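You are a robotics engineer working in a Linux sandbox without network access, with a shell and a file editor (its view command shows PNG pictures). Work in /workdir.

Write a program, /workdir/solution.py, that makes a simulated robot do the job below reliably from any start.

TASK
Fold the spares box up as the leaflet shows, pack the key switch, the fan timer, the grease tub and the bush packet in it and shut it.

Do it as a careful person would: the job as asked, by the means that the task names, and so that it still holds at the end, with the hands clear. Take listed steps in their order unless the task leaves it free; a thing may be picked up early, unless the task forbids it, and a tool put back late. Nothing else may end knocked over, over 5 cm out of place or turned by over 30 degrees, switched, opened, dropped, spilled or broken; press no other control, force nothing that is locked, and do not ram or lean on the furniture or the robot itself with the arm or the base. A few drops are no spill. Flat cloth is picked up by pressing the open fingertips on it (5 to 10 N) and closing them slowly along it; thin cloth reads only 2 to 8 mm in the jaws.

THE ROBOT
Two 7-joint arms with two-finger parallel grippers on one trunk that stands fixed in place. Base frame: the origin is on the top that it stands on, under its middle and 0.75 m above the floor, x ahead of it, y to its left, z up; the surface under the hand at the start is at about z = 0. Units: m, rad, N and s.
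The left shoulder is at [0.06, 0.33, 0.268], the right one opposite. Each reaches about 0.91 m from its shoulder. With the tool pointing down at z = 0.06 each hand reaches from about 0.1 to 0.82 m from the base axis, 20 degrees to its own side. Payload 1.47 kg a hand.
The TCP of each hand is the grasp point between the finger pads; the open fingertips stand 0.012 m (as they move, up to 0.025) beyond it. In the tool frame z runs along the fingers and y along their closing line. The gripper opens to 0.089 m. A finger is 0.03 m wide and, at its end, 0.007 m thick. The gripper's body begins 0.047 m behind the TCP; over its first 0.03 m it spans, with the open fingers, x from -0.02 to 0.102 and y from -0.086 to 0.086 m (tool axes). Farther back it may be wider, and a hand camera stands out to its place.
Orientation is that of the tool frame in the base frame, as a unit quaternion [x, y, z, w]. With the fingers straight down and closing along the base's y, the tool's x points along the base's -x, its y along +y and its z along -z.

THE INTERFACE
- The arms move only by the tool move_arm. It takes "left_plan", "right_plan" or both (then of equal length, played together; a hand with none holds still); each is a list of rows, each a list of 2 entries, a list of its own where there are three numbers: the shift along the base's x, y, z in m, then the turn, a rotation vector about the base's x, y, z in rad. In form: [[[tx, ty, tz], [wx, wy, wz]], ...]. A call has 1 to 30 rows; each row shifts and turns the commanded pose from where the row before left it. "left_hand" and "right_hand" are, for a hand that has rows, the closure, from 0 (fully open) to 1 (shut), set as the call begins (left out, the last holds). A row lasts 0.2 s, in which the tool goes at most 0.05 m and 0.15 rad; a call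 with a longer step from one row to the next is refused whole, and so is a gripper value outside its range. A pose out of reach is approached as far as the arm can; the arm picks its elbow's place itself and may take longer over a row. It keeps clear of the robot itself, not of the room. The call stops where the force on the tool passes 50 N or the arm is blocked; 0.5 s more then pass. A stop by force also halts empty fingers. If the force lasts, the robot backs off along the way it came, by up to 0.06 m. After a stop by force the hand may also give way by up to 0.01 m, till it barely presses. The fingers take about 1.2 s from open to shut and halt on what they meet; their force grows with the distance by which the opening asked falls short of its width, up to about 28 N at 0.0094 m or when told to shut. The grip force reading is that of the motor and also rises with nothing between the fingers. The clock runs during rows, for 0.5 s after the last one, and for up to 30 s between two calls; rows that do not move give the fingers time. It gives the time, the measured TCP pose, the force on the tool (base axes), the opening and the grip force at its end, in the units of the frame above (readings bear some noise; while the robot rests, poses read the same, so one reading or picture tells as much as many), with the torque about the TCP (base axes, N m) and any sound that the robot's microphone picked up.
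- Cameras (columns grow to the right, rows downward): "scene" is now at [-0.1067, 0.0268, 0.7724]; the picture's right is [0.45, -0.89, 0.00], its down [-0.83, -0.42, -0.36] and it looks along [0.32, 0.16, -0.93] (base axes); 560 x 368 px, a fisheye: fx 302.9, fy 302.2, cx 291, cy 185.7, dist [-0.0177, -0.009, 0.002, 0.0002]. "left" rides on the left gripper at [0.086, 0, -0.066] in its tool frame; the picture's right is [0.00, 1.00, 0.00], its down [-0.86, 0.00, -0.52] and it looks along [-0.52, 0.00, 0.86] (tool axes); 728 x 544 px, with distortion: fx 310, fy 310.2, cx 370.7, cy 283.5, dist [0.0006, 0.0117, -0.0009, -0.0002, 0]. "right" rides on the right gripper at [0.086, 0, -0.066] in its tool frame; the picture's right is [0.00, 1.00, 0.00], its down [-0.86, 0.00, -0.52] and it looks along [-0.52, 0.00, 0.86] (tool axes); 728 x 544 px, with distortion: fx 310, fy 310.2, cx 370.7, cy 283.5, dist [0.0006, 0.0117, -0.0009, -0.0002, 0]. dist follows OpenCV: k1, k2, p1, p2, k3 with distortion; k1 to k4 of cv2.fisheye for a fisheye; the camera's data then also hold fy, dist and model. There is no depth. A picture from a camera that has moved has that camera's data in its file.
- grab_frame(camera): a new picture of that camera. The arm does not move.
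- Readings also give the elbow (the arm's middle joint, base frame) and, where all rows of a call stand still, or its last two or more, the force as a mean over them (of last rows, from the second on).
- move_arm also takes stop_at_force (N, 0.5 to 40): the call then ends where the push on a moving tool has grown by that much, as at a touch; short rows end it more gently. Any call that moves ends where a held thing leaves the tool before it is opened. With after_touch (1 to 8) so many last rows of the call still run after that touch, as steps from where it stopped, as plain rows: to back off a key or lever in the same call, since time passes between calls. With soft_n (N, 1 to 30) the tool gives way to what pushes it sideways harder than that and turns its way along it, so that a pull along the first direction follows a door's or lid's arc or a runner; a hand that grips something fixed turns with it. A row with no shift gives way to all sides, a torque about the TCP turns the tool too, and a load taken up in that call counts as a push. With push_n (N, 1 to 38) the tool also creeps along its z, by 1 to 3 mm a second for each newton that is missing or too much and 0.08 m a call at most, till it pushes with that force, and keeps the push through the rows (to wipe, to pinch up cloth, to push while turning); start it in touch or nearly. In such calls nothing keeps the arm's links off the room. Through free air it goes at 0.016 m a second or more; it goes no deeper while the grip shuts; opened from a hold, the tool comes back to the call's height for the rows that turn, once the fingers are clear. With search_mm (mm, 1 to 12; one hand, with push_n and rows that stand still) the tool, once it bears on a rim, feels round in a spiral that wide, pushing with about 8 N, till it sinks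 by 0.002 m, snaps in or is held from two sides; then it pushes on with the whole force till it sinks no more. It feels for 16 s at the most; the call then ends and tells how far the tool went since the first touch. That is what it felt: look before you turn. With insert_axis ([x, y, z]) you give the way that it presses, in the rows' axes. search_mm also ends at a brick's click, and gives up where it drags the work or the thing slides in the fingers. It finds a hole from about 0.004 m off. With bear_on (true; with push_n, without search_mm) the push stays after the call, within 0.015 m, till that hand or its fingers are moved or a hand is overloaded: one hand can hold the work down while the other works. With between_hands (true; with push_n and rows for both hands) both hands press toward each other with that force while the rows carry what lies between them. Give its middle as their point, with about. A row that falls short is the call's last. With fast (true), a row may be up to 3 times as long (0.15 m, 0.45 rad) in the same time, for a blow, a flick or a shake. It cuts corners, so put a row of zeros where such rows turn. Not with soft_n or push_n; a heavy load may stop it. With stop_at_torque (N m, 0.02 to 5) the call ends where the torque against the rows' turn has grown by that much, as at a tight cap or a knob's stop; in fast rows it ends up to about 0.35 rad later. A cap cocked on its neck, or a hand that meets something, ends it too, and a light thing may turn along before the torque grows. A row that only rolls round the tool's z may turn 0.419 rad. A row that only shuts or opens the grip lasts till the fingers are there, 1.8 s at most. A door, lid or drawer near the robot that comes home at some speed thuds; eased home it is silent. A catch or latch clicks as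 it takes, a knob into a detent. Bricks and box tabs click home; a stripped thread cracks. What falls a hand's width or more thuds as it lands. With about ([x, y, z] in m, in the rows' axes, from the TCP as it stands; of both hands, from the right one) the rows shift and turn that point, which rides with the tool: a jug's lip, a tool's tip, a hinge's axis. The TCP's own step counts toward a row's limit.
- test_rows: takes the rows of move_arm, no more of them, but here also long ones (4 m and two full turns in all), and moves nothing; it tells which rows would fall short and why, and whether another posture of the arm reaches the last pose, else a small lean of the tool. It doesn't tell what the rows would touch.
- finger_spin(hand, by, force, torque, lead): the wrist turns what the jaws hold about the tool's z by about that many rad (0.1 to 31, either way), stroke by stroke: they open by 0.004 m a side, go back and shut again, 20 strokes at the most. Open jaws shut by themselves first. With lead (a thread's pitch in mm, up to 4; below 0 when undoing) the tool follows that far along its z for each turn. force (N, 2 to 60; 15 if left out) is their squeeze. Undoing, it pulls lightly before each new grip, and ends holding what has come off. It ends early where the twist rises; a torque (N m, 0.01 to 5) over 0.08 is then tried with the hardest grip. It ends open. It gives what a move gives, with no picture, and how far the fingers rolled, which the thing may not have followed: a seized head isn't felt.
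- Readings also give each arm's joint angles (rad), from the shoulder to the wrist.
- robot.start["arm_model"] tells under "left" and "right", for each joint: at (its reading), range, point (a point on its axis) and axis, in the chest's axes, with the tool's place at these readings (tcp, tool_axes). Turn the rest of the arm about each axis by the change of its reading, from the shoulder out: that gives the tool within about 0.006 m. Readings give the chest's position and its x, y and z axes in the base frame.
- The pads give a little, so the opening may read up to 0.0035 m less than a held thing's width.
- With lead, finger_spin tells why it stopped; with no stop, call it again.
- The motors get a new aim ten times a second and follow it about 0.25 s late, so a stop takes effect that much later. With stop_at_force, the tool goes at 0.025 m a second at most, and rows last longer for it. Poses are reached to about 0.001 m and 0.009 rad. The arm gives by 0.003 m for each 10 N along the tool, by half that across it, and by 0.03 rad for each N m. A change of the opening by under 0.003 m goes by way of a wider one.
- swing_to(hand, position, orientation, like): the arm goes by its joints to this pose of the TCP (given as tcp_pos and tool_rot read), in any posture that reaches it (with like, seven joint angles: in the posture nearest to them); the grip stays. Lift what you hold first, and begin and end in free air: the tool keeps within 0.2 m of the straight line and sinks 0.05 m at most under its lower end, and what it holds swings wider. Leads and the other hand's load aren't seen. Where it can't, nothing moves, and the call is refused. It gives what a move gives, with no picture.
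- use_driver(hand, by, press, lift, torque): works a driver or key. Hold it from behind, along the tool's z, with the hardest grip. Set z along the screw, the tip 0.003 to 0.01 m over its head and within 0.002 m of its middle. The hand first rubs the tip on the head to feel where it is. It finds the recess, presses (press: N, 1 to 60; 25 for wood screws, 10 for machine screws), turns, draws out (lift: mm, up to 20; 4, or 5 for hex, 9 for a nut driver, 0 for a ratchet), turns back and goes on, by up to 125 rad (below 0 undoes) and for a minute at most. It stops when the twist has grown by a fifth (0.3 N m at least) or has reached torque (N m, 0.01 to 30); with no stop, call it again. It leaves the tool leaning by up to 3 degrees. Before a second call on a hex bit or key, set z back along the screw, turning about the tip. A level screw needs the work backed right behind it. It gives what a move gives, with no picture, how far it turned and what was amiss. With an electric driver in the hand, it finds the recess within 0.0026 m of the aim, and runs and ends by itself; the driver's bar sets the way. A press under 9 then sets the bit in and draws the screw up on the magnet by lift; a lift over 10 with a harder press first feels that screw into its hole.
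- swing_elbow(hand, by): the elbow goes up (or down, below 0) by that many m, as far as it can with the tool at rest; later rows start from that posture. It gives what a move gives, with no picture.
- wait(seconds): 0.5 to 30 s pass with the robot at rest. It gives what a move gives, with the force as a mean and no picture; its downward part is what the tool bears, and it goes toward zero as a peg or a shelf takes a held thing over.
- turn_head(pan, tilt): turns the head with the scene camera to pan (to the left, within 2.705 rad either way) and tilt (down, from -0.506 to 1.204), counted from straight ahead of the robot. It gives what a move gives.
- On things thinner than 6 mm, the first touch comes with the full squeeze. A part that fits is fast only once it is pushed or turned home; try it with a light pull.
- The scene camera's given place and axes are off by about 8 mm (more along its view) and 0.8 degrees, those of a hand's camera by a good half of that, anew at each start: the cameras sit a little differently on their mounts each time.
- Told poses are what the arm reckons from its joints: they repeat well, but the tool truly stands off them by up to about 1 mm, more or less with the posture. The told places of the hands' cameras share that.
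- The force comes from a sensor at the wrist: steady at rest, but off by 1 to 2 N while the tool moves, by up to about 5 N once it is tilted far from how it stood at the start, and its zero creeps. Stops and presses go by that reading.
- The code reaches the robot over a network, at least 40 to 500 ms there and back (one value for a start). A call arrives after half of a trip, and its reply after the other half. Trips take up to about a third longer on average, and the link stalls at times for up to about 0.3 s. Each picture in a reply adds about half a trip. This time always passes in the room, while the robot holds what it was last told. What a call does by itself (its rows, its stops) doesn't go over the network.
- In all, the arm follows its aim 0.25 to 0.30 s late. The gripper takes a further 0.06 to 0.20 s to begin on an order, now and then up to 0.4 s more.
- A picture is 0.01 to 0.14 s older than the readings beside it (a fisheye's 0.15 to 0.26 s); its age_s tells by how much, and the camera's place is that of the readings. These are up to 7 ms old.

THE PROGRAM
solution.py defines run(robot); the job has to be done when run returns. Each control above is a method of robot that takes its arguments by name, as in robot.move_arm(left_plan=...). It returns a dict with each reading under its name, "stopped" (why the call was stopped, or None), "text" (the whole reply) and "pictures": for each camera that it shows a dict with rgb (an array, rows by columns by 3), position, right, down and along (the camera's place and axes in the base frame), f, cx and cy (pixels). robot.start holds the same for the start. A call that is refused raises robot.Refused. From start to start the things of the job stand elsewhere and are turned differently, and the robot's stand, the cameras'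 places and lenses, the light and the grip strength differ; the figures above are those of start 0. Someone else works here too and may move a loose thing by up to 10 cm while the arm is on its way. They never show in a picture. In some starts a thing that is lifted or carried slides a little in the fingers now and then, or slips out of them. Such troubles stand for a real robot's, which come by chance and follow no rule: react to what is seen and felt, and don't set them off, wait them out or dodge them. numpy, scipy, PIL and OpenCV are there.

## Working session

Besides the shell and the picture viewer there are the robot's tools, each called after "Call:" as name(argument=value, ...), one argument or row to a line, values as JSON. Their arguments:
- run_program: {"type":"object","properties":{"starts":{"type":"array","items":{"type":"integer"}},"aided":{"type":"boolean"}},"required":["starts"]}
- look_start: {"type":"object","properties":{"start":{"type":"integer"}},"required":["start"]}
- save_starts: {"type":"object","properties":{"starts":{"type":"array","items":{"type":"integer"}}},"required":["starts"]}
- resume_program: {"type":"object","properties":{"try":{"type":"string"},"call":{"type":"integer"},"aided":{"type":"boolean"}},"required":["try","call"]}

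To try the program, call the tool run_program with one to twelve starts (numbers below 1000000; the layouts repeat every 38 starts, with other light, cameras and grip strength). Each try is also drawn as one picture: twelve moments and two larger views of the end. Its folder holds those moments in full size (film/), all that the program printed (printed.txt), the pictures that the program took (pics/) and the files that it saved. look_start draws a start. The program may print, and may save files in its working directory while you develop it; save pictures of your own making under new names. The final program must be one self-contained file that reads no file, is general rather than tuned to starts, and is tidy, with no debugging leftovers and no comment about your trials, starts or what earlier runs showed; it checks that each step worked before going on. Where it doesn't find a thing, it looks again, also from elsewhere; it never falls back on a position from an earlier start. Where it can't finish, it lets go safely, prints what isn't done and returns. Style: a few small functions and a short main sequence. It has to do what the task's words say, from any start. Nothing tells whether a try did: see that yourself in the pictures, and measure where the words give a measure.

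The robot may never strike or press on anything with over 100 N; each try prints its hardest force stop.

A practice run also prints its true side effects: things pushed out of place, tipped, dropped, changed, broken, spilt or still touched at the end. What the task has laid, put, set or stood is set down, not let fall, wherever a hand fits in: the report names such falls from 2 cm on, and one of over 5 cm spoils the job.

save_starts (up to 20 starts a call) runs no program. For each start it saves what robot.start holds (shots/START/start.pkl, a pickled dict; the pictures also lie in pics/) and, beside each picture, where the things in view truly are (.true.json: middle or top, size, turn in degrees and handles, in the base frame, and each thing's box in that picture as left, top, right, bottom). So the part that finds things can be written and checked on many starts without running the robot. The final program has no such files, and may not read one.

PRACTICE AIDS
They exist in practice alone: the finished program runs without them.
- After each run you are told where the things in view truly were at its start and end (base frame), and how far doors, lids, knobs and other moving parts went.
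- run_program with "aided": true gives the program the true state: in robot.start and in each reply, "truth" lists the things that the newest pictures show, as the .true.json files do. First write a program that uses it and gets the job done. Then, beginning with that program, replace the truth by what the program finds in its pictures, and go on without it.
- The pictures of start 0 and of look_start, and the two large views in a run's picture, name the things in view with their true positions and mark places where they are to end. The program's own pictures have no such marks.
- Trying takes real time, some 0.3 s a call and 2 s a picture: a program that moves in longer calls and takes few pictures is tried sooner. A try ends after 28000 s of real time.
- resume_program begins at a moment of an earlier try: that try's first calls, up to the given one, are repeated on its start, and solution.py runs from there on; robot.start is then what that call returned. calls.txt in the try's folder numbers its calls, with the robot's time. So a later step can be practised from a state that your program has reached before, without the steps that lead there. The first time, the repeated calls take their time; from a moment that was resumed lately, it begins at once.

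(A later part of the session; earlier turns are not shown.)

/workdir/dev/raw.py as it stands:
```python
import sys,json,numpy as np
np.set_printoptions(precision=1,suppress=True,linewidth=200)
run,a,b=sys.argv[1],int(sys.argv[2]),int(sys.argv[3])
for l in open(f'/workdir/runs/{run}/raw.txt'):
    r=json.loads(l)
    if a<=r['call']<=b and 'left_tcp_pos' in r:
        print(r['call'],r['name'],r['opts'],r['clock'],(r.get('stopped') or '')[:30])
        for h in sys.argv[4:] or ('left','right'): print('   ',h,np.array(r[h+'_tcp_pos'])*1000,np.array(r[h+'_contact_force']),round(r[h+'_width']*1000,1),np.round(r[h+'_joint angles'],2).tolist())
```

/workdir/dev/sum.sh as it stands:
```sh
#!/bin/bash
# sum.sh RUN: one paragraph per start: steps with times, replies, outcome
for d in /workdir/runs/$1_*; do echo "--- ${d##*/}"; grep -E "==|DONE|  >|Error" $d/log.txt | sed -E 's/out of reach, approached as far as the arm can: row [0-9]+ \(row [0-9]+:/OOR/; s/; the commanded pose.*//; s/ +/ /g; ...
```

Call:
run_program(
  starts=[0,13,15,22,23,29,31],
  aided=true,
)

```text
start 0: the program ran to its end; ended at 893 s after 520 calls; force stops 1, the hardest at 52 N; side effects: none; picture: runs/044_start0/film.png
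truly, at the start (base frame, m): spares box middle [0.213, -0.179, 0.002], turned 167.0 degrees; key switch middle [0.248, 0.241, 0.022], turned -175.0 degrees; spares box inside top [0.213, -0.18, 0.003], turned 167.0 degrees; fan timer middle [0.271, 0.153, 0.024], turned -175.0 degrees; grease tub middle [0.176, 0.139, 0.022], turned -175.0 degrees; bush packet middle [0.152, 0.228, 0.019], turned -85.0 degrees; box leaflet middle [0.591, -0.155, 0.133], turned -86.0 degrees; spares box left front ear middle [0.341, -0.109, 0.002], turned to -0.0 degrees (shut 90.0, open 0.0); spares box left side middle [0.319, -0.203, 0.002], turned to 0.0 degrees (shut 90.0, open 0.0); spares box inner wall middle [0.246, -0.037, 0.002], turned to 0.0 degrees (shut 90.0, open 0.0); spares box wall top middle [0.24, -0.062, 0.002], turned to -0.0 degrees (shut 90.0, open 0.0); spares box front wall middle [0.234, -0.087, 0.002], turned to -0.0 degrees (shut 90.0, open 0.0); spares tray middle [0.217, 0.188, 0.007], turned -175.0 degrees; spares box left back ear middle [0.298, -0.295, 0.002], turned to 0.0 degrees (shut 90.0, open 0.0); rim cap middle [0.442, 0.235, 0.645], turned -90.0 degrees; rim cap middle [0.442, 0.28, 0.645], turned -90.0 degrees
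truly, at the end (base frame, m): spares box middle [0.35, 0.015, 0.002], turned 180.0 degrees; key switch middle [0.241, 0.198, 0.022], turned -177.0 degrees; spares box inside top [0.35, 0.014, 0.003], turned 180.0 degrees; fan timer middle [0.271, 0.153, 0.024], turned -175.0 degrees; grease tub middle [0.176, 0.139, 0.022], turned -175.0 degrees; bush packet middle [0.152, 0.228, 0.019], turned -85.0 degrees; spares box lid flap middle [0.35, -0.165, 0.148], turned to 77.8 degrees (shut 90.0, open 0.0); spares box lid middle [0.35, -0.133, 0.083], turned to 6.6 degrees (shut 90.0, open 0.0); spares box left lid wing middle [0.431, -0.121, 0.096], turned to 91.2 degrees (shut 90.0, open 0.0); spares box right lid wing middle [0.267, -0.121, 0.096], turned to 88.7 degrees (shut 90.0, open 0.0); spares box wall top middle [0.35, 0.084, 0.047], turned to 87.7 degrees (shut 90.0, open 0.0); spares box inner wall middle [0.35, 0.08, 0.025], turned to 91.4 degrees (shut 90.0, open 0.0); spares box front wall middle [0.35, 0.087, 0.024], turned to 89.3 degrees (shut 90.0, open 0.0); spares box right front ear middle [0.292, 0.084, 0.024], turned to 89.6 degrees (shut 90.0, open 0.0); spares box left front ear middle [0.408, 0.084, 0.024], turned to 89.6 degrees (shut 90.0, open 0.0); spares box back wall middle [0.35, -0.073, 0.017], turned to 43.0 degrees (shut 90.0, open 0.0)
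truly, parts that move: spares box left front ear turns from 90 (shut) to 0 (open) degrees: -0 at the start, -69.8 to 165.8 on the way, 89.6 at the end; spares box left side turns from 90 (shut) to 0 (open) degrees: 0 at the start, 0 to 158.2 on the way, 89.9 at the end; spares box inner wall turns from 90 (shut) to 0 (open) degrees: 0 at the start, 0 to 110 on the way, 91.4 at the end; spares box wall top turns from 90 (shut) to 0 (open) degrees: -0 at the start, -0.1 to 97.8 on the way, 87.7 at the end; spares box front wall turns from 90 (shut) to 0 (open) degrees: -0 at the start, -0 to 90.8 on the way, 89.3 at the end; spares box left back ear turns from 90 (shut) to 0 (open) degrees: 0 at the start, -69.8 to 170.3 on the way, 96.6 at the end; spares box right front ear turns from 90 (shut) to 0 (open) degrees: -0 at the start, -42.5 to 150.1 on the way, 89.6 at the end; spares box back wall turns from 90 (shut) to 0 (open) degrees: -0 at the start, -0.3 to 90.8 on the way, 43 at the end

start 13: the program ran to its end; ended at 1133 s after 645 calls; force stops 0; side effects: none; picture: runs/044_start13/film.png
truly, at the start (base frame, m): spares box middle [0.207, 0.224, 0.002], turned -176.0 degrees; key switch middle [0.314, 0.584, 0.022], turned 129.0 degrees; spares box inside top [0.207, 0.222, 0.003], turned -176.0 degrees; fan timer middle [0.253, 0.516, 0.024], turned 129.0 degrees; grease tub middle [0.19, 0.587, 0.022], turned 129.0 degrees; bush packet middle [0.249, 0.657, 0.019], turned -141.0 degrees; box leaflet middle [0.584, 0.1, 0.133], turned -82.0 degrees; spares box left lid wing middle [0.319, 0.045, 0.002], turned to 0.0 degrees (shut 90.0, open 0.0); spares box left back ear middle [0.323, 0.138, 0.002], turned to 0.0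 degrees (shut 90.0, open 0.0); spares box lid middle [0.221, 0.041, 0.002], turned to 0.0 degrees (shut 90.0, open 0.0); spares box lid flap middle [0.227, -0.043, 0.002], turned to 0.0 degrees (shut 90.0, open 0.0); spares box left side middle [0.316, 0.232, 0.002], turned to 0.0 degrees (shut 90.0, open 0.0); blue work shorts middle [0.39, -0.255, 0.029], its own corners (two of the hem, then the upper outer ends) [[0.356, -0.301, 0.002], [0.452, -0.29, 0.001], [0.458, -0.296, 0.035], [0.391, -0.342, 0.001]], the middle of its top edge [0.479, -0.244, 0.055], 24% lying open; spares box back wall middle [0.214, 0.13, 0.002], turned to -0.0 degrees (shut 90.0, open 0.0); spares tray middle [0.253, 0.58, 0.007], turned 129.0 degrees; fan vane middle [0.442, 0.21, 0.655], turned 0.0 degrees
truly, at the end (base frame, m): spares box middle [0.329, 0.197, 0.002], turned 173.0 degrees; key switch middle [0.268, 0.192, 0.017], turned -97.0 degrees; spares box inside top [0.329, 0.195, 0.003], turned 173.0 degrees; fan timer middle [0.316, 0.158, 0.019], turned 177.0 degrees; grease tub middle [0.326, 0.215, 0.017], turned 137.0 degrees; bush packet middle [0.376, 0.183, 0.014], turned -97.0 degrees; spares box lid flap middle [0.324, 0.155, 0.162], turned to 80.6 degrees (shut 90.0, open 0.0); spares box lid middle [0.32, 0.118, 0.101], turned to 54.7 degrees (shut 90.0, open 0.0); spares box right lid wing middle [0.24, 0.144, 0.099], turned to 89.3 degrees (shut 90.0, open 0.0); spares box left lid wing middle [0.403, 0.126, 0.099], turned to 90.4 degrees (shut 90.0, open 0.0); spares box inner wall middle [0.343, 0.317, 0.039], turned to 29.2 degrees (shut 90.0, open 0.0); spares box right front ear middle [0.278, 0.279, 0.026], turned to 75.0 degrees (shut 90.0, open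 0.0); spares box left front ear middle [0.397, 0.264, 0.025], turned to 76.7 degrees (shut 90.0, open 0.0); spares box back wall middle [0.319, 0.112, 0.02], turned to 52.5 degrees (shut 90.0, open 0.0); spares box wall top middle [0.342, 0.314, 0.014], turned to 44.6 degrees (shut 90.0, open 0.0); spares box front wall middle [0.34, 0.29, 0.007], turned to 12.8 degrees (shut 90.0, open 0.0)
truly, parts that move: spares box left lid wing turns from 90 (shut) to 0 (open) degrees: 0 at the start, 0 to 155.2 on the way, 90.4 at the end; spares box left back ear turns from 90 (shut) to 0 (open) degrees: 0 at the start, -43.8 to 169 on the way, 88.9 at the end; spares box lid turns from 90 (shut) to 0 (open) degrees: 0 at the start, -0.2 to 91.9 on the way, 54.7 at the end; spares box lid flap turns from 90 (shut) to 0 (open) degrees: 0 at the start, 0 to 139.1 on the way, 80.6 at the end; spares box left side turns from 90 (shut) to 0 (open) degrees: 0 at the start, 0 to 150.9 on the way, 92.1 at the end; spares box back wall turns from 90 (shut) to 0 (open) degrees: -0 at the start, -1.1 to 91.2 on the way, 52.5 at the end; spares box right lid wing turns from 90 (shut) to 0 (open) degrees: 0 at the start, 0 to 153.2 on the way, 89.3 at the end; spares box right back ear turns from 90 (shut) to 0 (open) degrees: 0 at the start, -34.3 to 149 on the way, 88.9 at the end

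start 15: the program ran to its end; ended at 729 s after 416 calls; force stops 0; side effects: none; picture: runs/044_start15/film.png
truly, at the start (base frame, m): spares box middle [0.142, -0.171, 0.002], turned -103.0 degrees; key switch middle [0.258, 0.062, 0.022], turned 83.0 degrees; spares box inside top [0.144, -0.172, 0.003], turned -103.0 degrees; fan timer middle [0.167, 0.058, 0.024], turned 83.0 degrees; grease tub middle [0.173, 0.153, 0.022], turned 83.0 degrees; bush packet middle [0.264, 0.159, 0.019], turned 173.0 degrees; spares box lid flap middle [0.403, -0.232, 0.002], turned to 0.0 degrees (shut 90.0, open 0.0); box leaflet middle [0.623, -0.216, 0.133], turned -93.0 degrees; spares box lid middle [0.321, -0.213, 0.002], turned to 0.0 degrees (shut 90.0, open 0.0); spares tray middle [0.212, 0.103, 0.007], turned 83.0 degrees; fan vane middle [0.442, -0.26, 0.655], turned 0.0 degrees; fan vane middle [0.442, -0.19, 0.655], turned 0.0 degrees; rim cap middle [0.442, -0.33, 0.645], turned -90.0 degrees; spares box right lid wing middle [0.301, -0.31, 0.002], turned to 0.0 degrees (shut 90.0, open 0.0); spares box left lid wing middle [0.346, -0.117, 0.002], turned to 0.0 degrees (shut 90.0, open 0.0); spinner nut middle [0.522, -0.275, 0.649], turned -90.0 degrees
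truly, at the end (base frame, m): spares box middle [0.312, -0.204, 0.002], turned -176.0 degrees; key switch middle [0.258, 0.062, 0.022], turned 83.0 degrees; spares box inside top [0.312, -0.205, 0.003], turned -176.0 degrees; fan timer middle [0.167, 0.058, 0.024], turned 83.0 degrees; grease tub middle [0.173, 0.153, 0.022], turned 83.0 degrees; bush packet middle [0.362, -0.209, 0.014], turned -86.0 degrees; spares box right front ear middle [0.247, -0.137, 0.027], turned to 84.8 degrees (shut 90.0, open 0.0); spares box left front ear middle [0.368, -0.134, 0.027], turned to 94.8 degrees (shut 90.0, open 0.0); spares box right back ear middle [0.253, -0.276, 0.026], turned to 90.3 degrees (shut 90.0, open 0.0); spares box right side middle [0.223, -0.209, 0.024], turned to 84.7 degrees (shut 90.0, open 0.0); spares box left back ear middle [0.379, -0.265, 0.026], turned to 97.3 degrees (shut 90.0, open 0.0); spares box left side middle [0.4, -0.198, 0.024], turned to 84.4 degrees (shut 90.0, open 0.0); spares box lid middle [0.323, -0.387, 0.002], turned to -0.0 degrees (shut 90.0, open 0.0); spares box front wall middle [0.306, -0.11, 0.002], turned to 0.2 degrees (shut 90.0, open 0.0); spares box back wall middle [0.318, -0.298, 0.002], turned to 0.0 degrees (shut 90.0, open 0.0); spares box wall top middle [0.304, -0.084, 0.002], turned to -0.1 degrees (shut 90.0, open 0.0)
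truly, parts that move: spares box lid flap turns from 90 (shut) to 0 (open) degrees: 0 at the start, 0 to 0.2 on the way, 0 at the end; spares box lid turns from 90 (shut) to 0 (open) degrees: 0 at the start, -0.2 to 0 on the way, -0 at the end; spares box right lid wing turns from 90 (shut) to 0 (open) degrees: 0 at the start, 0 to 0.2 on the way, 0.1 at the end; spares box left lid wing turns from 90 (shut) to 0 (open) degrees: 0 at the start, 0 to 0.1 on the way, 0.1 at the end; spares box back wall turns from 90 (shut) to 0 (open) degrees: -0 at the start, -0.7 to 0.8 on the way, 0 at the end; spares box right back ear turns from 90 (shut) to 0 (open) degrees: 0 at the start, -41.5 to 159 on the way, 90.3 at the end; spares box left back ear turns from 90 (shut) to 0 (open) degrees: 0 at the start, -44.6 to 170.6 on the way, 97.3 at the end; spares box right side turns from 90 (shut) to 0 (open) degrees: 0 at the start, 0 to 149.9 on the way, 84.7 at the end

start 22: the program ran to its end; ended at 948 s after 532 calls; force stops 1, the hardest at 50 N; side effects: none; picture: runs/044_start22/film.png
truly, at the start (base frame, m): spares box middle [0.228, -0.14, 0.002], turned 114.0 degrees; key switch middle [0.256, 0.132, 0.022], turned 94.0 degrees; spares box inside top [0.227, -0.14, 0.003], turned 114.0 degrees; fan timer middle [0.168, 0.111, 0.024], turned 94.0 degrees; grease tub middle [0.156, 0.206, 0.022], turned 94.0 degrees; bush packet middle [0.245, 0.229, 0.019], turned -176.0 degrees; box leaflet middle [0.54, -0.076, 0.133], turned -88.0 degrees; spares box inner wall middle [0.361, -0.08, 0.002], turned to 0.0 degrees (shut 90.0, open 0.0); spares box wall top middle [0.338, -0.09, 0.002], turned to -0.0 degrees (shut 90.0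, open 0.0); spares box left front ear middle [0.361, -0.199, 0.002], turned to -0.0 degrees (shut 90.0, open 0.0); spares box front wall middle [0.314, -0.101, 0.002], turned to -0.0 degrees (shut 90.0, open 0.0); fan head tray middle [0.51, -0.07, 0.645], turned -90.0 degrees; spares box right front ear middle [0.271, 0.0, 0.002], turned to -0.0 degrees (shut 90.0, open 0.0); spares tray middle [0.204, 0.164, 0.007], turned 94.0 degrees; spares box left side middle [0.273, -0.239, 0.002], turned to 0.0 degrees (shut 90.0, open 0.0); fan vane middle [0.392, -0.07, 0.655], turned 0.0 degrees
truly, at the end (base frame, m): spares box middle [0.333, -0.025, 0.002], turned 178.0 degrees; key switch middle [0.273, -0.035, 0.017], turned 88.0 degrees; spares box inside top [0.333, -0.027, 0.003], turned 178.0 degrees; fan timer middle [0.323, -0.06, 0.019], turned -178.0 degrees; grease tub middle [0.327, -0.006, 0.017], turned -133.0 degrees; bush packet middle [0.385, -0.036, 0.014], turned -93.0 degrees; spares box lid flap middle [0.33, -0.093, 0.174], turned to 66.7 degrees (shut 90.0, open 0.0); spares box right lid wing middle [0.247, -0.097, 0.104], turned to 86.7 degrees (shut 90.0, open 0.0); spares box lid middle [0.329, -0.118, 0.103], turned to 45.0 degrees (shut 90.0, open 0.0); spares box left lid wing middle [0.411, -0.104, 0.104], turned to 91.1 degrees (shut 90.0, open 0.0); spares box right back ear middle [0.269, -0.089, 0.024], turned to 92.9 degrees (shut 90.0, open 0.0); spares box right side middle [0.246, -0.022, 0.024], turned to 89.5 degrees (shut 90.0, open 0.0); spares box back wall middle [0.329, -0.111, 0.019], turned to 51.2 degrees (shut 90.0, open 0.0); spares box wall top middle [0.335, 0.043, 0.047], turned to 87.2 degrees (shut 90.0, open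 0.0); spares box right front ear middle [0.277, 0.046, 0.024], turned to 89.6 degrees (shut 90.0, open 0.0); spares box left back ear middle [0.391, -0.094, 0.024], turned to 94.1 degrees (shut 90.0, open 0.0)
truly, parts that move: spares box inner wall turns from 90 (shut) to 0 (open) degrees: 0 at the start, 0 to 109.1 on the way, 91.9 at the end; spares box wall top turns from 90 (shut) to 0 (open) degrees: -0 at the start, -0.1 to 97.2 on the way, 87.2 at the end; spares box left front ear turns from 90 (shut) to 0 (open) degrees: -0 at the start, -41.2 to 172 on the way, 89.6 at the end; spares box front wall turns from 90 (shut) to 0 (open) degrees: -0 at the start, -0.1 to 91 on the way, 89.4 at the end; spares box right front ear turns from 90 (shut) to 0 (open) degrees: -0 at the start, -47 to 151.5 on the way, 89.6 at the end; spares box left side turns from 90 (shut) to 0 (open) degrees: 0 at the start, 0 to 150.2 on the way, 89.1 at the end; spares box right side turns from 90 (shut) to 0 (open) degrees: 0 at the start, -0.1 to 151.2 on the way, 89.5 at the end; spares box back wall turns from 90 (shut) to 0 (open) degrees: -0 at the start, -0.3 to 91 on the way, 51.2 at the end

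start 23: the program ran to its end; ended at 815 s after 475 calls; force stops 8, the hardest at 72 N; side effects: none; picture: runs/044_start23/film.png
truly, at the start (base frame, m): spares box middle [0.189, -0.158, 0.002], turned -62.0 degrees; key switch middle [0.23, 0.217, 0.022], turned 17.0 degrees; spares box inside top [0.19, -0.157, 0.003], turned -62.0 degrees; fan timer middle [0.189, 0.299, 0.024], turned 17.0 degrees; grease tub middle [0.278, 0.332, 0.022], turned 17.0 degrees; bush packet middle [0.321, 0.251, 0.019], turned 107.0 degrees; box leaflet middle [0.586, -0.001, 0.133], turned -83.0 degrees; spares box lid flap middle [0.426, -0.033, 0.002], turned to 0.0 degrees (shut 90.0, open 0.0); spares box lid middle [0.351, -0.072, 0.002], turned to 0.0 degrees (shut 90.0, open 0.0); spares box left lid wing middle [0.307, 0.017, 0.002], turned to 0.0 degrees (shut 90.0, open 0.0); spares box right lid wing middle [0.399, -0.158, 0.002], turned to 0.0 degrees (shut 90.0, open 0.0); fan head tray middle [0.56, -0.02, 0.645], turned -90.0 degrees; fan vane middle [0.442, 0.05, 0.655], turned 0.0 degrees; spares box back wall middle [0.272, -0.114, 0.002], turned to -0.0 degrees (shut 90.0, open 0.0); fan vane middle [0.442, -0.02, 0.655], turned 0.0 degrees; spares box left back ear middle [0.221, -0.017, 0.002], turned to 0.0 degrees (shut 90.0, open 0.0)
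truly, at the end (base frame, m): spares box middle [0.282, 0.07, 0.002], turned -176.0 degrees; key switch middle [0.23, 0.217, 0.022], turned 17.0 degrees; spares box inside top [0.282, 0.068, 0.003], turned -176.0 degrees; fan timer middle [0.189, 0.299, 0.024], turned 17.0 degrees; grease tub middle [0.278, 0.332, 0.022], turned 17.0 degrees; bush packet middle [0.332, 0.063, 0.014], turned 94.0 degrees; spares box wall top middle [0.277, 0.138, 0.047], turned to 86.4 degrees (shut 90.0, open 0.0); spares box inner wall middle [0.277, 0.135, 0.025], turned to 92.7 degrees (shut 90.0, open 0.0); spares box front wall middle [0.277, 0.142, 0.024], turned to 89.4 degrees (shut 90.0, open 0.0); spares box right front ear middle [0.219, 0.134, 0.024], turned to 89.6 degrees (shut 90.0, open 0.0); spares box left front ear middle [0.335, 0.142, 0.024], turned to 89.6 degrees (shut 90.0, open 0.0); spares box right side middle [0.195, 0.064, 0.024], turned to 89.5 degrees (shut 90.0, open 0.0); spares box left side middle [0.368, 0.076, 0.024], turned to 89.4 degrees (shut 90.0, open 0.0); spares box right back ear middle [0.225, -0.003, 0.024], turned to 88.2 degrees (shut 90.0, open 0.0); spares box lid middle [0.294, -0.113, 0.002], turned to -0.0 degrees (shut 90.0, open 0.0); spares box left back ear middle [0.347, 0.008, 0.024], turned to 95.1 degrees (shut 90.0, open 0.0)
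truly, parts that move: spares box lid flap turns from 90 (shut) to 0 (open) degrees: 0 at the start, 0 to 0.6 on the way, 0.6 at the end; spares box lid turns from 90 (shut) to 0 (open) degrees: 0 at the start, -0.4 to 0 on the way, -0 at the end; spares box left lid wing turns from 90 (shut) to 0 (open) degrees: 0 at the start, 0 to 5.6 on the way, 0.7 at the end; spares box right lid wing turns from 90 (shut) to 0 (open) degrees: 0 at the start, -0.2 to 0.4 on the way, 0.4 at the end; spares box back wall turns from 90 (shut) to 0 (open) degrees: -0 at the start, -0.1 to 0.5 on the way, 0 at the end; spares box left back ear turns from 90 (shut) to 0 (open) degrees: 0 at the start, -45.5 to 167.8 on the way, 95.1 at the end; spares box left side turns from 90 (shut) to 0 (open) degrees: 0 at the start, 0 to 151.2 on the way, 89.4 at the end; spares box right back ear turns from 90 (shut) to 0 (open) degrees: 0 at the start, -44.7 to 156.1 on the way, 88.2 at the end

start 29: the program ran to its end; ended at 1174 s after 631 calls; force stops 0; side effects: none; picture: runs/044_start29/film.png
truly, at the start (base frame, m): spares box middle [0.129, -0.16, 0.002], turned -88.0 degrees; key switch middle [0.305, 0.176, 0.022], turned 165.0 degrees; spares box inside top [0.131, -0.16, 0.003], turned -88.0 degrees; fan timer middle [0.297, 0.085, 0.024], turned 165.0 degrees; grease tub middle [0.204, 0.104, 0.022], turned 165.0 degrees; bush packet middle [0.21, 0.195, 0.019], turned -105.0 degrees; spares box left lid wing middle [0.312, -0.055, 0.002], turned to 0.0 degrees (shut 90.0, open 0.0); spares box lid middle [0.312, -0.154, 0.002], turned to 0.0 degrees (shut 90.0, open 0.0); spares tray middle [0.259, 0.136, 0.007], turned 165.0 degrees;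 box leaflet middle [0.535, -0.149, 0.133], turned -102.0 degrees; spares box left back ear middle [0.219, -0.048, 0.002], turned to 0.0 degrees (shut 90.0, open 0.0); rim cap middle [0.392, 0.185, 0.645], turned -90.0 degrees; rim cap middle [0.392, 0.14, 0.645], turned -90.0 degrees; spares box lid flap middle [0.396, -0.152, 0.002], turned to 0.0 degrees (shut 90.0, open 0.0); spares box back wall middle [0.223, -0.157, 0.002], turned to -0.0 degrees (shut 90.0, open 0.0); rim cap middle [0.392, 0.23, 0.645], turned -90.0 degrees
truly, at the end (base frame, m): spares box middle [0.323, -0.094, 0.002], turned 165.0 degrees; key switch middle [0.261, -0.092, 0.017], turned -107.0 degrees; spares box inside top [0.322, -0.095, 0.003], turned 165.0 degrees; fan timer middle [0.308, -0.13, 0.019], turned 165.0 degrees; grease tub middle [0.323, -0.076, 0.017], turned 165.0 degrees; bush packet middle [0.367, -0.123, 0.014], turned 75.0 degrees; spares box lid flap middle [0.306, -0.156, 0.171], turned to 76.7 degrees (shut 90.0, open 0.0); spares box lid middle [0.299, -0.182, 0.103], turned to 45.8 degrees (shut 90.0, open 0.0); spares box right lid wing middle [0.224, -0.144, 0.103], turned to 88.8 degrees (shut 90.0, open 0.0); spares box left lid wing middle [0.382, -0.187, 0.103], turned to 91.0 degrees (shut 90.0, open 0.0); spares box wall top middle [0.341, -0.028, 0.047], turned to 87.5 degrees (shut 90.0, open 0.0); spares box inner wall middle [0.34, -0.031, 0.025], turned to 91.5 degrees (shut 90.0, open 0.0); spares box front wall middle [0.342, -0.025, 0.024], turned to 89.4 degrees (shut 90.0, open 0.0); spares box right back ear middle [0.247, -0.141, 0.024], turned to 96.3 degrees (shut 90.0, open 0.0); spares box back wall middle [0.3, -0.177, 0.019],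 turned to 51.5 degrees (shut 90.0, open 0.0); spares box right side middle [0.239, -0.071, 0.024], turned to 89.8 degrees (shut 90.0, open 0.0)
truly, parts that move: spares box left lid wing turns from 90 (shut) to 0 (open) degrees: 0 at the start, 0 to 155.5 on the way, 91 at the end; spares box lid turns from 90 (shut) to 0 (open) degrees: 0 at the start, -0.1 to 82 on the way, 45.8 at the end; spares box left back ear turns from 90 (shut) to 0 (open) degrees: 0 at the start, -69.5 to 172 on the way, 99.1 at the end; spares box lid flap turns from 90 (shut) to 0 (open) degrees: 0 at the start, 0 to 141.5 on the way, 76.7 at the end; spares box back wall turns from 90 (shut) to 0 (open) degrees: -0 at the start, -0.5 to 91.4 on the way, 51.5 at the end; spares box right lid wing turns from 90 (shut) to 0 (open) degrees: 0 at the start, -0.1 to 154.9 on the way, 88.8 at the end; spares box left side turns from 90 (shut) to 0 (open) degrees: 0 at the start, 0 to 158.2 on the way, 91.2 at the end; spares box right back ear turns from 90 (shut) to 0 (open) degrees: 0 at the start, -48.6 to 164.8 on the way, 96.3 at the end

start 31: the program ran to its end; ended at 1471 s after 818 calls; force stops 7, the hardest at 60 N; side effects: none; picture: runs/044_start31/film.png
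truly, at the start (base frame, m): spares box middle [0.165, -0.098, 0.002], turned -119.0 degrees; key switch middle [0.279, 0.314, 0.022], turned -178.0 degrees; spares box inside top [0.166, -0.099, 0.003], turned -119.0 degrees; fan timer middle [0.297, 0.225, 0.024], turned -178.0 degrees; grease tub middle [0.203, 0.217, 0.022], turned -178.0 degrees; bush packet middle [0.182, 0.306, 0.019], turned -88.0 degrees; box leaflet middle [0.608, -0.017, 0.133], turned -90.0 degrees; spares box left lid wing middle [0.375, -0.102, 0.002], turned to 0.0 degrees (shut 90.0, open 0.0); spares box left back ear middle [0.3, -0.048, 0.002], turned to 0.0 degrees (shut 90.0, open 0.0); spares box left side middle [0.218, -0.003, 0.002], turned to 0.0 degrees (shut 90.0, open 0.0); spares box lid middle [0.325, -0.187, 0.002], turned to 0.0 degrees (shut 90.0, open 0.0); spares tray middle [0.246, 0.263, 0.007], turned -178.0 degrees; spares box back wall middle [0.247, -0.144, 0.002], turned to -0.0 degrees (shut 90.0, open 0.0); spares box lid flap middle [0.399, -0.228, 0.002], turned to 0.0 degrees (shut 90.0, open 0.0); spares box left front ear middle [0.133, 0.044, 0.002], turned to -0.0 degrees (shut 90.0, open 0.0); fan vane middle [0.442, 0.05, 0.655], turned 0.0 degrees
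truly, at the end (base frame, m): spares box middle [0.254, 0.077, 0.004], turned 180.0 degrees; key switch middle [0.189, 0.087, 0.02], turned -92.0 degrees; spares box inside top [0.254, 0.075, 0.006], turned 180.0 degrees; fan timer middle [0.251, 0.039, 0.02], turned -180.0 degrees; grease tub middle [0.251, 0.093, 0.02], turned -134.0 degrees; bush packet middle [0.31, 0.081, 0.017], turned 97.0 degrees; spares box lid flap middle [0.253, -0.067, 0.168], turned to 81.6 degrees (shut 90.0, open 0.0); spares box right lid wing middle [0.167, -0.036, 0.109], turned to 75.2 degrees (shut 90.0, open 0.0); spares box lid middle [0.254, -0.05, 0.099], turned to 1.7 degrees (shut 90.0, open 0.0); blue work shorts middle [0.391, -0.555, 0.029], its own corners (two of the hem, then the upper outer ends) [[0.356, -0.601, 0.002], [0.453, -0.59, 0.001], [0.458, -0.596, 0.035], [0.391, -0.642, 0.001]], the middle of its top edge [0.479, -0.544, 0.055], 24% lying open; spares box right back ear middle [0.183, 0.008, 0.032], turned to 89.6 degrees (shut 90.0, open 0.0); spares box left lid wing middle [0.34, -0.037, 0.109], turned to 74.4 degrees (shut 90.0, open 0.0); spares box back wall middle [0.254, -0.006, 0.021], turned to 61.7 degrees (shut 90.0, open 0.0); spares box right side middle [0.16, 0.077, 0.025], turned to 69.5 degrees (shut 90.0, open 0.0); spares box left back ear middle [0.324, 0.009, 0.031], turned to 95.3 degrees (shut 90.0, open 0.0); spares box right front ear middle [0.187, 0.145, 0.038], turned to 88.2 degrees (shut 90.0, open 0.0)
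truly, parts that move: spares box left lid wing turns from 90 (shut) to 0 (open) degrees: 0 at the start, 0 to 157.2 on the way, 74.4 at the end; spares box left back ear turns from 90 (shut) to 0 (open) degrees: 0 at the start, -56.4 to 166.6 on the way, 95.3 at the end; spares box left side turns from 90 (shut) to 0 (open) degrees: 0 at the start, -0.1 to 154.2 on the way, 70.8 at the end; spares box lid turns from 90 (shut) to 0 (open) degrees: 0 at the start, -37.3 to 48.9 on the way, 1.7 at the end; spares box back wall turns from 90 (shut) to 0 (open) degrees: -0 at the start, -0.9 to 120.7 on the way, 61.7 at the end; spares box lid flap turns from 90 (shut) to 0 (open) degrees: 0 at the start, 0 to 139.1 on the way, 81.6 at the end; spares box left front ear turns from 90 (shut) to 0 (open) degrees: -0 at the start, -56.4 to 170.7 on the way, 97.5 at the end; spares box front wall turns from 90 (shut) to 0 (open) degrees: -0 at the start, -0.1 to 90.9 on the way, 27 at the end
```

```bash
cd /workdir; bash dev/sum.sh 044 "push|pressed|touch|held thing" 1300 | sed -E 's/ t=[0-9]+//g'
```

```text
--- 044_start0
[82] far side|[110] far side|[139] near side|[177] near back ear|[189] far back ear|[200] far front ear|[211] near front ear|[222] front wall|[248] > stop (right hand): F passed its limit at 52 N (the readings are from after the stop)|[264] > heard: click, click|[268] far wing|[305] tuck|[341] near wing|[368] back wall|[389] back wall|[408] key switch|[431] key switch|[447] key switch|[461] key switch|[475] key switch|[490] key switch|[504] key switch|[520] NOT DONE the key switch could not be packed|
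--- 044_start13
[79] far side|[106] near side|[142] near back ear|[153] near back ear|[164] far back ear|[175] far front ear|[186] near front ear|[197] front wall|[243] far wing|[294] tuck|[348] near wing|[403] back wall|[425] back wall|[444] key switch|[466] fan timer|[489] grease tub|[512] bush packet|[535] lid|[563] lid|[590] lid|[618] lid|[645] NOT DONE the lid could not be folded|
--- 044_start15
[103] far side|[130] near side|[157] near back ear|[168] far back ear|[179] far front ear|[190] near front ear|[201] front wall|[247] front wall|[293] front wall|[339] front wall|[385] NOT DONE the front wall could not be folded|[385] bush packet|
--- 044_start22
[93] far side|[120] near side|[156] near back ear|[167] far back ear|[178] far front ear|[189] near front ear|[200] near front ear|[211] front wall|[253] > heard: click, click|[257] far wing|[293] tuck|[329] near wing|[357] back wall|[378] back wall|[397] key switch|[428] fan timer|[460] grease tub|[482] bush packet|[502] lid|[529] lid|[530] > left hand OOR the arm would meet the other arm; short by 0.023 m and 0.017 rad)|[530] > stop (left hand): F passed its limit at 50 N (the readings are from after the stop) (ha|[531] > right hand OOR the arm would meet the robot's body; short by 0.0 m and 0.07 rad)|[532] > right hand OOR the arm would meet the robot's body; short by 0.0 m and 0.367 rad)|[532] NOT DONE a hand did not get to its place|
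--- 044_start23
[95] far side|[123] near side|[161] near back ear|[173] far back ear|[185] far front ear|[197] near front ear|[209] front wall|[217] > stop (right hand): F passed its limit at 52 N (the readings are from after the stop)|[256] front wall|[298] > heard: click, click|[303] far wing|[318] > stop (right hand): F passed its limit at 54 N (the readings are from after the stop)|[319] > stop (right hand): F passed its limit at 52 N (the readings are from after the stop)|[320] > stop (right hand): F passed its limit at 56 N (the readings are from after the stop)|[341] far wing|[357] > stop (right hand): F passed its limit at 69 N (the readings are from after the stop)|[358] > stop (right hand): F passed its limit at 54 N (the readings are from after the stop)|[379] far wing|[395] > stop (right hand): F passed its limit at 72 N (the readings are from after the stop)|[416] far wing|[432] > stop (right hand): F passed its limit at 55 N (the readings are from after the stop)|[453] NOT DONE the far wing could not be folded|[453] bush packet|
--- 044_start29
[114] far side|[141] far side|[168] near side|[204] near back ear|[215] near back ear|[226] near back ear|[237] far back ear|[248] far front ear|[259] near front ear|[270] front wall|[312] > heard: click, click|[316] far wing|[352] tuck|[388] near wing|[415] back wall|[437] back wall|[456] key switch|[477] fan timer|[509] grease tub|[531] bush packet|[555] lid|[582] lid|[629] > left hand OOR the arm would meet the other arm; short by 0.01 m and 0.0 rad)|[630] > left hand OOR the arm would meet the other arm; short by 0.011 m and 0.0 rad)|[630] > right hand OOR the arm would meet the other arm; short by 0.022 m and 0.0 rad)|[630] > stop (left hand): the arm was blocked (hand on the other arm)|[631] > stop (left hand):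 the arm was blocked (hand on the other arm)|[631] NOT DONE a hand did not get to its place|
--- 044_start31
[94] far side|[121] near side|[157] near back ear|[168] far back ear|[179] far front ear|[190] near front ear|[201] front wall|[207] > stop (right hand): F passed its limit at 58 N (the readings are from after the stop)|[248] front wall|[286] front wall|[292] > stop (right hand): F passed its limit at 54 N (the readings are from after the stop)|[324] far wing|[357] > stop (right hand): F passed its limit at 56 N (the readings are from after the stop)|[358] > stop (right hand): F passed its limit at 54 N (the readings are from after the stop)|[379] far wing|[412] > stop (right hand): F passed its limit at 56 N (the readings are from after the stop)|[413] > stop (right hand): F passed its limit at 55 N (the readings are from after the stop)|[434] far wing|[486] tuck|[537] near wing|[588] back wall|[610] back wall|[630] back wall|[650] back wall|[670] key switch|[692] fan timer|[724] grease tub|[746] bush packet|[768] lid|[816] > stop (left hand): F passed its limit at 60 N (the readings are from after the stop) (ha|[817] > left hand OOR the arm would meet the other arm; short by 0.024 m and 0.0 rad)|[818] > left hand OOR the arm would me
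```

```bash
cd /workdir; for s in 0 13 15 23 29 31 22; do grep -h -E "^\[[0-9]+\] +(==|edge|lifted|bear|> stopped.*limit)" runs/044_start$s/log.txt | sed -E 's/ t=[0-9]+//; s/> stopped.*at ([0-9]+) N.*/STOP\1/; s/(bear \[[^]]*\]).*/\1/; s/ +/ /g; s/\[ /[/g' | awk -v s=$s '/==/{printf "\n%s:%s ", s,$0; next} {$1=""; printf "|%s", $0}' | grep edge | sed 's/| lifted /|/g; s/== //' | cut -c1-170; done | grep -v -E "near (side|wing).*\|1[0-9]\.[0-9] [-0-9.]+$"
```

```text
0:[82] far side | bear [-1.4 -4.5 33.9]| edge 0.3 [0.7 0.4] [9.4 1.3 1.6] 7.4 -2.2 [0. 0.]|9.7 -0.6|9.5 -0.9|11.5 0.1
0:[110] far side | bear [-2.7 -2.4 33.5]| edge 0.3 [-8.9 2.7] [6.1 0.1 2.3] 10.2 0.4 [0. 0.]|3.4 -9.9|2.6 -12.0|1.0 -12.7
0:[222] front wall | bear [-10.1 -6.9 40.7]| edge 0.5 [-3.9 -0.2] [1.2 4.3 0.1] 4.4 1.8 [0. 0.]|5.2 -1.7|4.4 -2.5|2.1 -5.3| STOP52
0:[268] far wing | bear [-5.4 3. 35.3]| edge 0.3 [1.3 0.8] [10.5 0.3 0.6] 8.3 -2.0 [0. 0.]|10.8 -0.3|10.2 -0.9|10.4 0.3
0:[305] tuck | bear [-5.7 8.2 32. ]| edge 0.2 [1.1 0.1] [-1.2 -13.4 3.7] 3.9 0.8 [0. 0.]|11.6 -0.1|14.5 -0.1|14.7 0.8
0:[341] near wing | bear [-3.8 6.3 34.7]| edge 0.5 [-1.3 -0.4] [-11.3 0.1 3.2] 6.1 1.6 [0. 0.]|9.6 -0.7|9.3 -1.4|22.0 -1.6
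13:[79] far side | bear [-3.6 1.3 33.3]| edge 0.6 [-0.6 0.1] [9.8 0.5 1.1] 7.3 -1.6 [0. 0.]|9.2 -0.7|8.8 -1.2|10.7 -0.3
13:[106] near side | bear [-3.8 -7.1 35.7]| edge 0.3 [-2.3 -0.1] [-10.3 1.5 4.5] 5.9 1.0 [0.9 -1.3]|8.9 -0.7|8.9 -1.2|23.6 -1.4
13:[197] front wall | bear [-3.4 -5.5 27. ]| edge 0.4 [1.2 -0.2] [-2.1 10.1 4.2] 2.7 -1.2 [0. 0.]|9.9 -0.5|4.9 -1.3|4.4 -2.4
13:[243] far wing | bear [-3.5 -1.4 34.1]| edge -0.3 [-0.8 0.6] [10.5 -0.1 1.4] 6.8 -3.0 [0. 0.]|10.4 -0.6|9.7 -1.1|12.4 0.0
13:[294] tuck | bear [-4.2 5. 34.1]| edge 0.5 [0.1 0.1] [-0.6 -14.4 4.1] 6.8 2.1 [0. 0.]|12.2 -0.5|12.6 -0.5|23.1 0.2
15:[103] far side | bear [-2.9 -3.9 32.3]| edge -0.7 [-0.1 0.3] [9.7 0.4 1.3] 8.4 -3.1 [0. 0.]|9.1 -0.7|9.0 -0.9|11.7 0.1
15:[130] near side | bear [-4.5 6.7 35.6]| edge 0.1 [-1.7 0. ] [-9.8 -0.7 1.3] 5.1 1.4 [1.5 2.3]|8.9 -0.6|9.1 -0.9|21.2 -0.7
15:[201] front wall | bear [-3.9 0.7 29. ]| edge 12.5 [-16.4 -3.3] [0. -0.5 0.4] 13.2 10.0 [0. 0.]|-0.3 -14.5|-0.2 -15.2|0.0 -16.0
15:[247] front wall | bear [-8.9 0.3 37.5]| edge 12.6 [-17.7 -3.5] [-0.3 -0.3 0.3] 15.1 9.9 [0. 0.]|-0.3 -13.5|-0.3 -14.7|0.1 -16.2
15:[293] front wall | bear [-1.9 4.1 24.2]| edge 12.7 [-19.6 -3.6] [-0.1 -0.5 0.2] 16.5 9.8 [0. 0.]|-0.1 -14.2|-0.3 -14.8|0.1 -16.0
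15:[339] front wall | bear [-3.9 3.2 28.7]| edge 12.3 [-22.5 -3. ] [-0.4 -0.3 0.3] 18.5 9.8 [0. 0.]|-0.4 -15.0|-0.3 -15.8|0.0 -16.5
23:[95] far side | bear [-3.6 -4.6 36.1]| edge 0.5 [0.3 0.3] [10.7 1.6 1.3] 7.6 -1.5 [0. 0.]|10.4 -0.7|10.4 -1.0|12.0 0.1
23:[123] near side | bear [-3.6 3.1 34.2]| edge 0.5 [-1.2 -0. ] [-10. 0.8 0.7] 5.3 1.2 [0. 0.]|8.1 -0.5|10.6 -0.9|20.5 -0.5
23:[209] front wall | bear [-10.2 -9. 40.6]| STOP52| edge 0.4 [-0.9 -0. ] [-1. 7.4 3.2] 3.3 0.6 [0. 0.]|6.2 -0.5|6.9 -1.4|0.5 -3.9
23:[256] front wall | bear [-1.8 0.7 23.7]| edge 0.5 [2.4 -0. ] [0. 9.9 3.2] 4.0 1.3 [0. 0.]|8.9 -0.7|6.5 -1.5|5.7 -3.0
23:[303] far wing | STOP54| STOP52| STOP56| bear [-3.7 -1.5 11.3]| edge 0.4 [-5.1 -0.1] [6.4 2.1 1.4] 7.3 -0.8 [0. 0.]|5.5 -3.4|0.0 -9.8|0.3 -11.4
23:[341] far wing | STOP69| STOP54| bear [-3.1 -0.8 8.1]| edge 0.3 [-11.5 -0.2] [4. 1.3 1.5] 12.9 -0.4 [0. 0.]|1.9 -11.0|0.1 -13.4|-0.0 -14.2
23:[379] far wing | STOP72| bear [-3. -0.8 10.8]| edge 0.3 [-7.2 0.1] [6.9 2.1 1.4] 10.5 -0.6 [0. 0.]|5.7 -6.2|0.2 -12.2|0.3 -14.0
23:[416] far wing | STOP55| bear [-2.2 -0.5 7.6]| edge 0.0 [-12.8 0.5] [5.4 2.2 1.6] 15.3 -1.1 [0. 0.]|3.3 -10.7|0.0 -13.6|0.3 -14.5
29:[114] far side | bear [0.1 -4.8 34. ]| edge 0.0 [0.4 0.4] [9.6 1.3 1.1] 7.6 -2.7 [0. 0.]|9.6 -0.6|9.0 -1.3|11.2 -0.3
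29:[141] far side | bear [-2.3 -3.5 34.5]| edge 0.3 [-3.1 3.6] [9.7 0.9 3.2] 9.4 -0.2 [0. 0.]|7.4 -3.3|5.6 -6.5|0.5 -12.2
29:[270] front wall | bear [-2.3 2. 26.9]| edge 0.4 [-0.2 -0. ] [1.6 8.9 3. ] 4.2 1.1 [0. 0.]|7.7 -0.5|6.8 -1.6|4.4 -2.3
29:[316] far wing | bear [-4. 0.7 36.6]| edge 0.4 [0.3 0.5] [8.8 1.3 2.7] 9.0 -2.3 [0. 0.]|9.6 -0.1|9.5 -0.6|10.5 -0.3
29:[352] tuck | bear [-5.1 10.9 29.3]| edge 0.1 [1.6 0.3] [-0.8 -9.8 1.2] 1.7 -0.4 [3.5 -0.7]|9.2 -0.3|15.6 -0.1|11.9 1.0
31:[94] far side | bear [-3.8 -4.1 35. ]| edge 0.0 [0. 1.] [9.5 0.9 1. ] 7.0 -2.0 [0. 0.]|9.9 -0.3|9.7 -0.5|12.1 0.4
31:[121] near side | bear [-5.1 5.1 36.6]| edge 0.3 [-2.6 0.2] [-10.2 -0.8 3.4] 5.6 0.9 [0. 0.]|9.0 -1.1|11.1 -1.3|20.7 -0.3
31:[201] front wall | STOP58| bear [-3.9 -3.7 20.6]| edge 0.4 [3.3 -0.1] [-0.9 6.1 1. ] 3.6 1.1 [0. 0.]|8.5 0.4|6.1 -0.9|4.3 -1.9
31:[324] far wing | STOP56| STOP54| bear [-1.5 0.9 7.2]| edge -0.1 [-5.2 0.4] [5.6 2.1 1.3] 8.1 -1.8 [0. 0.]|4.8 -5.1|-0.1 -10.7|0.1 -13.0
31:[379] far wing | STOP56| STOP55| bear [-1.9 1. 7.8]| edge 0.1 [-6.3 -0.2] [6.7 2. 1.6] 9.2 -1.7 [0. 0.]|5.2 -5.8|0.1 -11.4|0.6 -14.0
31:[434] far wing | bear [-6.8 5.7 35.7]| edge -0.1 [1. 0.9] [12.5 -0.1 0.6] 10.6 -2.0 [0. 0.]|11.9 -0.9|11.8 -1.4|12.4 -0.5
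31:[486] tuck | bear [-3. 6.5 31.4]| edge 0.7 [0.5 -0.2] [0.6 -12.1 1.2] 3.2 1.5 [4.2 1.8]|11.4 -0.2|13.6 -0.5|16.4 0.5
22:[93] far side | bear [-2.4 -2.5 35. ]| edge 0.8 [-1.3 0.4] [8.7 0.2 1.6] 7.8 -1.4 [0. 0.]|9.5 -0.5|8.6 -0.8|11.5 -0.0
22:[211] front wall | bear [-3.7 -1.9 28.5]| edge 0.3 [-0.6 0.4] [0.8 6.4 1.7] 4.5 2.0 [0. 0.]|6.1 -0.1|7.6 -1.5|5.4 -2.5
22:[257] far wing | bear [-3.1 4.2 34.2]| edge 0.5 [-0.4 0.2] [9.6 -0.1 1.5] 7.6 -1.8 [0. 0.]|10.2 -0.6|9.1 -0.5|10.4 0.2
22:[293] tuck | bear [-3.7 8.4 29.3]| edge 0.4 [2.3 -0. ] [-1. -13.1 3.1] 3.3 -0.2 [0. 0.]|14.6 -0.0|12.4 0.0|16.6 0.8
```

```bash
cd /workdir; python3 dev/raw.py 044_start23 315 323 right | cut -c1-200 | paste - - ; python3 dev/raw.py 044_start31 203 210 right | cut -c1-200 | paste - -; python3 dev/raw.py 044_start0 224 231 right | cut -c1-200 | paste - -;  sed -n '/== far side/,/== near side/p' runs/044_start0/log.txt | grep -E "held|fit|scan" | cut -c1-200; sed -n '/== far side/,/== near side/p' runs/044_start29/log.txt | grep -E "held|fit|scan" | cut -c1-200
```

```text
315 move_arm {} 550.0 	    right [ 273.  -160.9   31.6] [0.3 0.5 0. ] 0.0 [1.11, -0.27, -0.51, 3.04, 0.67, 0.2, 0.74]
316 move_arm {} 551.2 	    right [ 274.3 -159.8   29.2] [-12.1  -6.3  33.5] 0.0 [1.15, -0.25, -0.53, 3.04, 0.7, 0.19, 0.73]
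317 move_arm {} 552.4 	    right [ 273.8 -160.1   29.1] [-1.1 -1.6 19. ] 0.0 [1.17, -0.26, -0.55, 3.04, 0.73, 0.17, 0.7]
318 move_arm {} 553.6 stopped in row 3 (right hand):	    right [ 274.1 -159.6   29.6] [-2.2  0.5  6.7] 0.0 [1.16, -0.26, -0.53, 3.05, 0.73, 0.16, 0.71]
319 move_arm {} 554.7 stopped in row 3 (right hand):	    right [ 276.3 -158.3   29.5] [-2.7 -0.1  8.7] 0.0 [1.19, -0.25, -0.55, 3.04, 0.75, 0.14, 0.7]
320 move_arm {'push_n': 32.372946775551746, 'bear_on': True} 555.8 stopped in row 3 (right hand):	    right [ 280.1 -154.2   29.1] [-3.7 -1.5 11.3] 0.0 [1.26, -0.23, -0.58, 3.03, 0.81, 0.11, 0.67]
321 move_arm {'stop_at_force': 2.0} 557.4 stopped in row 5 (left hand): 	    right [ 280.4 -154.2   29.6] [-1.5  0.   4.5] 0.0 [1.25, -0.24, -0.58, 3.03, 0.81, 0.12, 0.67]
322 move_arm {} 559.0 	    right [ 280.3 -154.1   29.7] [-2.9  0.1  5.6] 0.0 [1.25, -0.24, -0.58, 3.03, 0.8, 0.12, 0.67]
323 move_arm {} 560.0 	    right [ 280.3 -154.1   29.6] [-3.1 -0.3  5.6] 0.0 [1.25, -0.24, -0.58, 3.03, 0.8, 0.12, 0.67]
203 move_arm {} 387.3 	    right [ 321.7 -121.4   31.8] [0.1 0.8 0.9] 0.0 [1.77, -0.08, -1.14, 2.8, 1.01, 0.29, -0.37]
204 move_arm {} 388.6 	    right [ 321.8 -120.3   26.5] [-2.5  0.5  7.4] 0.0 [1.81, -0.01, -1.17, 2.78, 1.15, 0.34, -0.48]
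205 move_arm {} 389.8 	    right [ 322.5 -119.9   25.5] [-10.1  -8.1  36.1] 0.0 [1.82, 0.02, -1.17, 2.77, 1.2, 0.36, -0.52]
206 move_arm {} 391.1 	    right [ 322.  -120.1   26. ] [ 4.   3.5 11.9] 0.0 [1.82, 0.0, -1.16, 2.78, 1.2, 0.33, -0.52]
207 move_arm {} 392.3 stopped in row 3 (right hand):	    right [ 323.1 -120.4   26.2] [-1.9 -1.4  8.2] 0.0 [1.88, 0.01, -1.25, 2.77, 1.22, 0.36, -0.55]
208 move_arm {'push_n': 25.76041415889764, 'bear_on': True} 393.6 	    right [ 323.9 -119.2   25. ] [-3.9 -3.7 20.6] 0.7 [1.88, 0.04, -1.24, 2.76, 1.25, 0.39, -0.56]
209 move_arm {'stop_at_force': 2.0} 395.4 stopped in row 6 (left hand): 	    right [ 324.3 -118.7   24.8] [-4.8 -4.6 24.6] 1.4 [1.88, 0.05, -1.24, 2.76, 1.26, 0.39, -0.57]
210 move_arm {} 398.1 	    right [ 324.8 -118.5   24.8] [-6.  -5.4 26.3] 1.4 [1.88, 0.06, -1.24, 2.75, 1.26, 0.4, -0.57]
224 move_arm {} 401.5 	    right [ 312.3 -193.8   31.9] [0.7 0.2 0.5] 0.0 [1.32, -0.33, -1.05, 3.0, 0.41, 0.2, -0.08]
225 move_arm {} 402.7 	    right [ 312.5 -194.    26.4] [-1.8 -0.5  5.7] 0.0 [1.41, -0.32, -1.14, 3.0, 0.45, 0.18, -0.12]
226 move_arm {} 404.0 	    right [ 312.8 -193.7   25.1] [-13.2  -6.5  40. ] 0.0 [1.45, -0.32, -1.18, 2.99, 0.47, 0.17, -0.14]
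227 move_arm {} 405.2 	    right [ 310.3 -195.7   26.1] [2.3 2.  7.3] 0.0 [1.4, -0.33, -1.13, 3.01, 0.45, 0.16, -0.13]
228 move_arm {} 406.5 	    right [ 310.8 -195.5   25.1] [-12.3  -7.5  46. ] 0.0 [1.42, -0.32, -1.15, 3.0, 0.47, 0.17, -0.13]
229 move_arm {'push_n': 25.961147927870048, 'bear_on': True} 407.7 	    right [ 311.  -195.6   25.1] [-10.1  -6.9  40.7] 0.0 [1.42, -0.32, -1.15, 3.0, 0.47, 0.17, -0.14]
230 move_arm {'stop_at_force': 2.0} 409.4 stopped in row 6 (left hand): 	    right [ 311.1 -195.5   25.5] [-3.4  2.1 21. ] 0.0 [1.42, -0.32, -1.15, 3.0, 0.47, 0.16, -0.14]
231 move_arm {} 413.1 	    right [ 311.3 -195.5   25.7] [-0.3  1.6 16.7] 0.0 [1.41, -0.32, -1.14, 3.0, 0.48, 0.16, -0.14]
[104] held 149.8 [ 1.1  0.3 -0.1]
[110] scan 357 [513 556 577 586 591 576 500 399 364 349 359 354 357]
[110]   fit q=89 [ 289.  -129.    -0.9] err [-1.   1.   0.1] FS=27/28 FFE=-27/0 FBE=-27/0
[132] held 162.5 [4.6 3.  5.9]
[139] scan 649 [387 385 385 388 384 384 405 409 484 510 660 648 624]
[139]   fit q=99 [ 287.8 -129.6   -0.7] err [-1.2  0.4  0.3] FS=90/91 FFE=-36/-36 FBE=-35/-36
[136] held 150.0 [ 0.5  0.3 -0.1]
[141] scan 301 [468 489 508 524 513 499 370 320 329 312 292 306 265]
[141]   fit q=87 [ 240.7 -188.3    0.7] err [0.7 0.7 0.7] FS=23/22 FFE=-29/0 FBE=-24/0
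[163] held 164.3 [3.9 2.7 6.7]
[168] scan 560 [312 305 299 303 293 297 312 349 391 423 543 558 552]
[168]   fit q=94 [ 238.7 -189.1    1.1] err [-0.3 -0.1  0.1] FS=90/91 FFE=-35/-36 FBE=-35/-36
```

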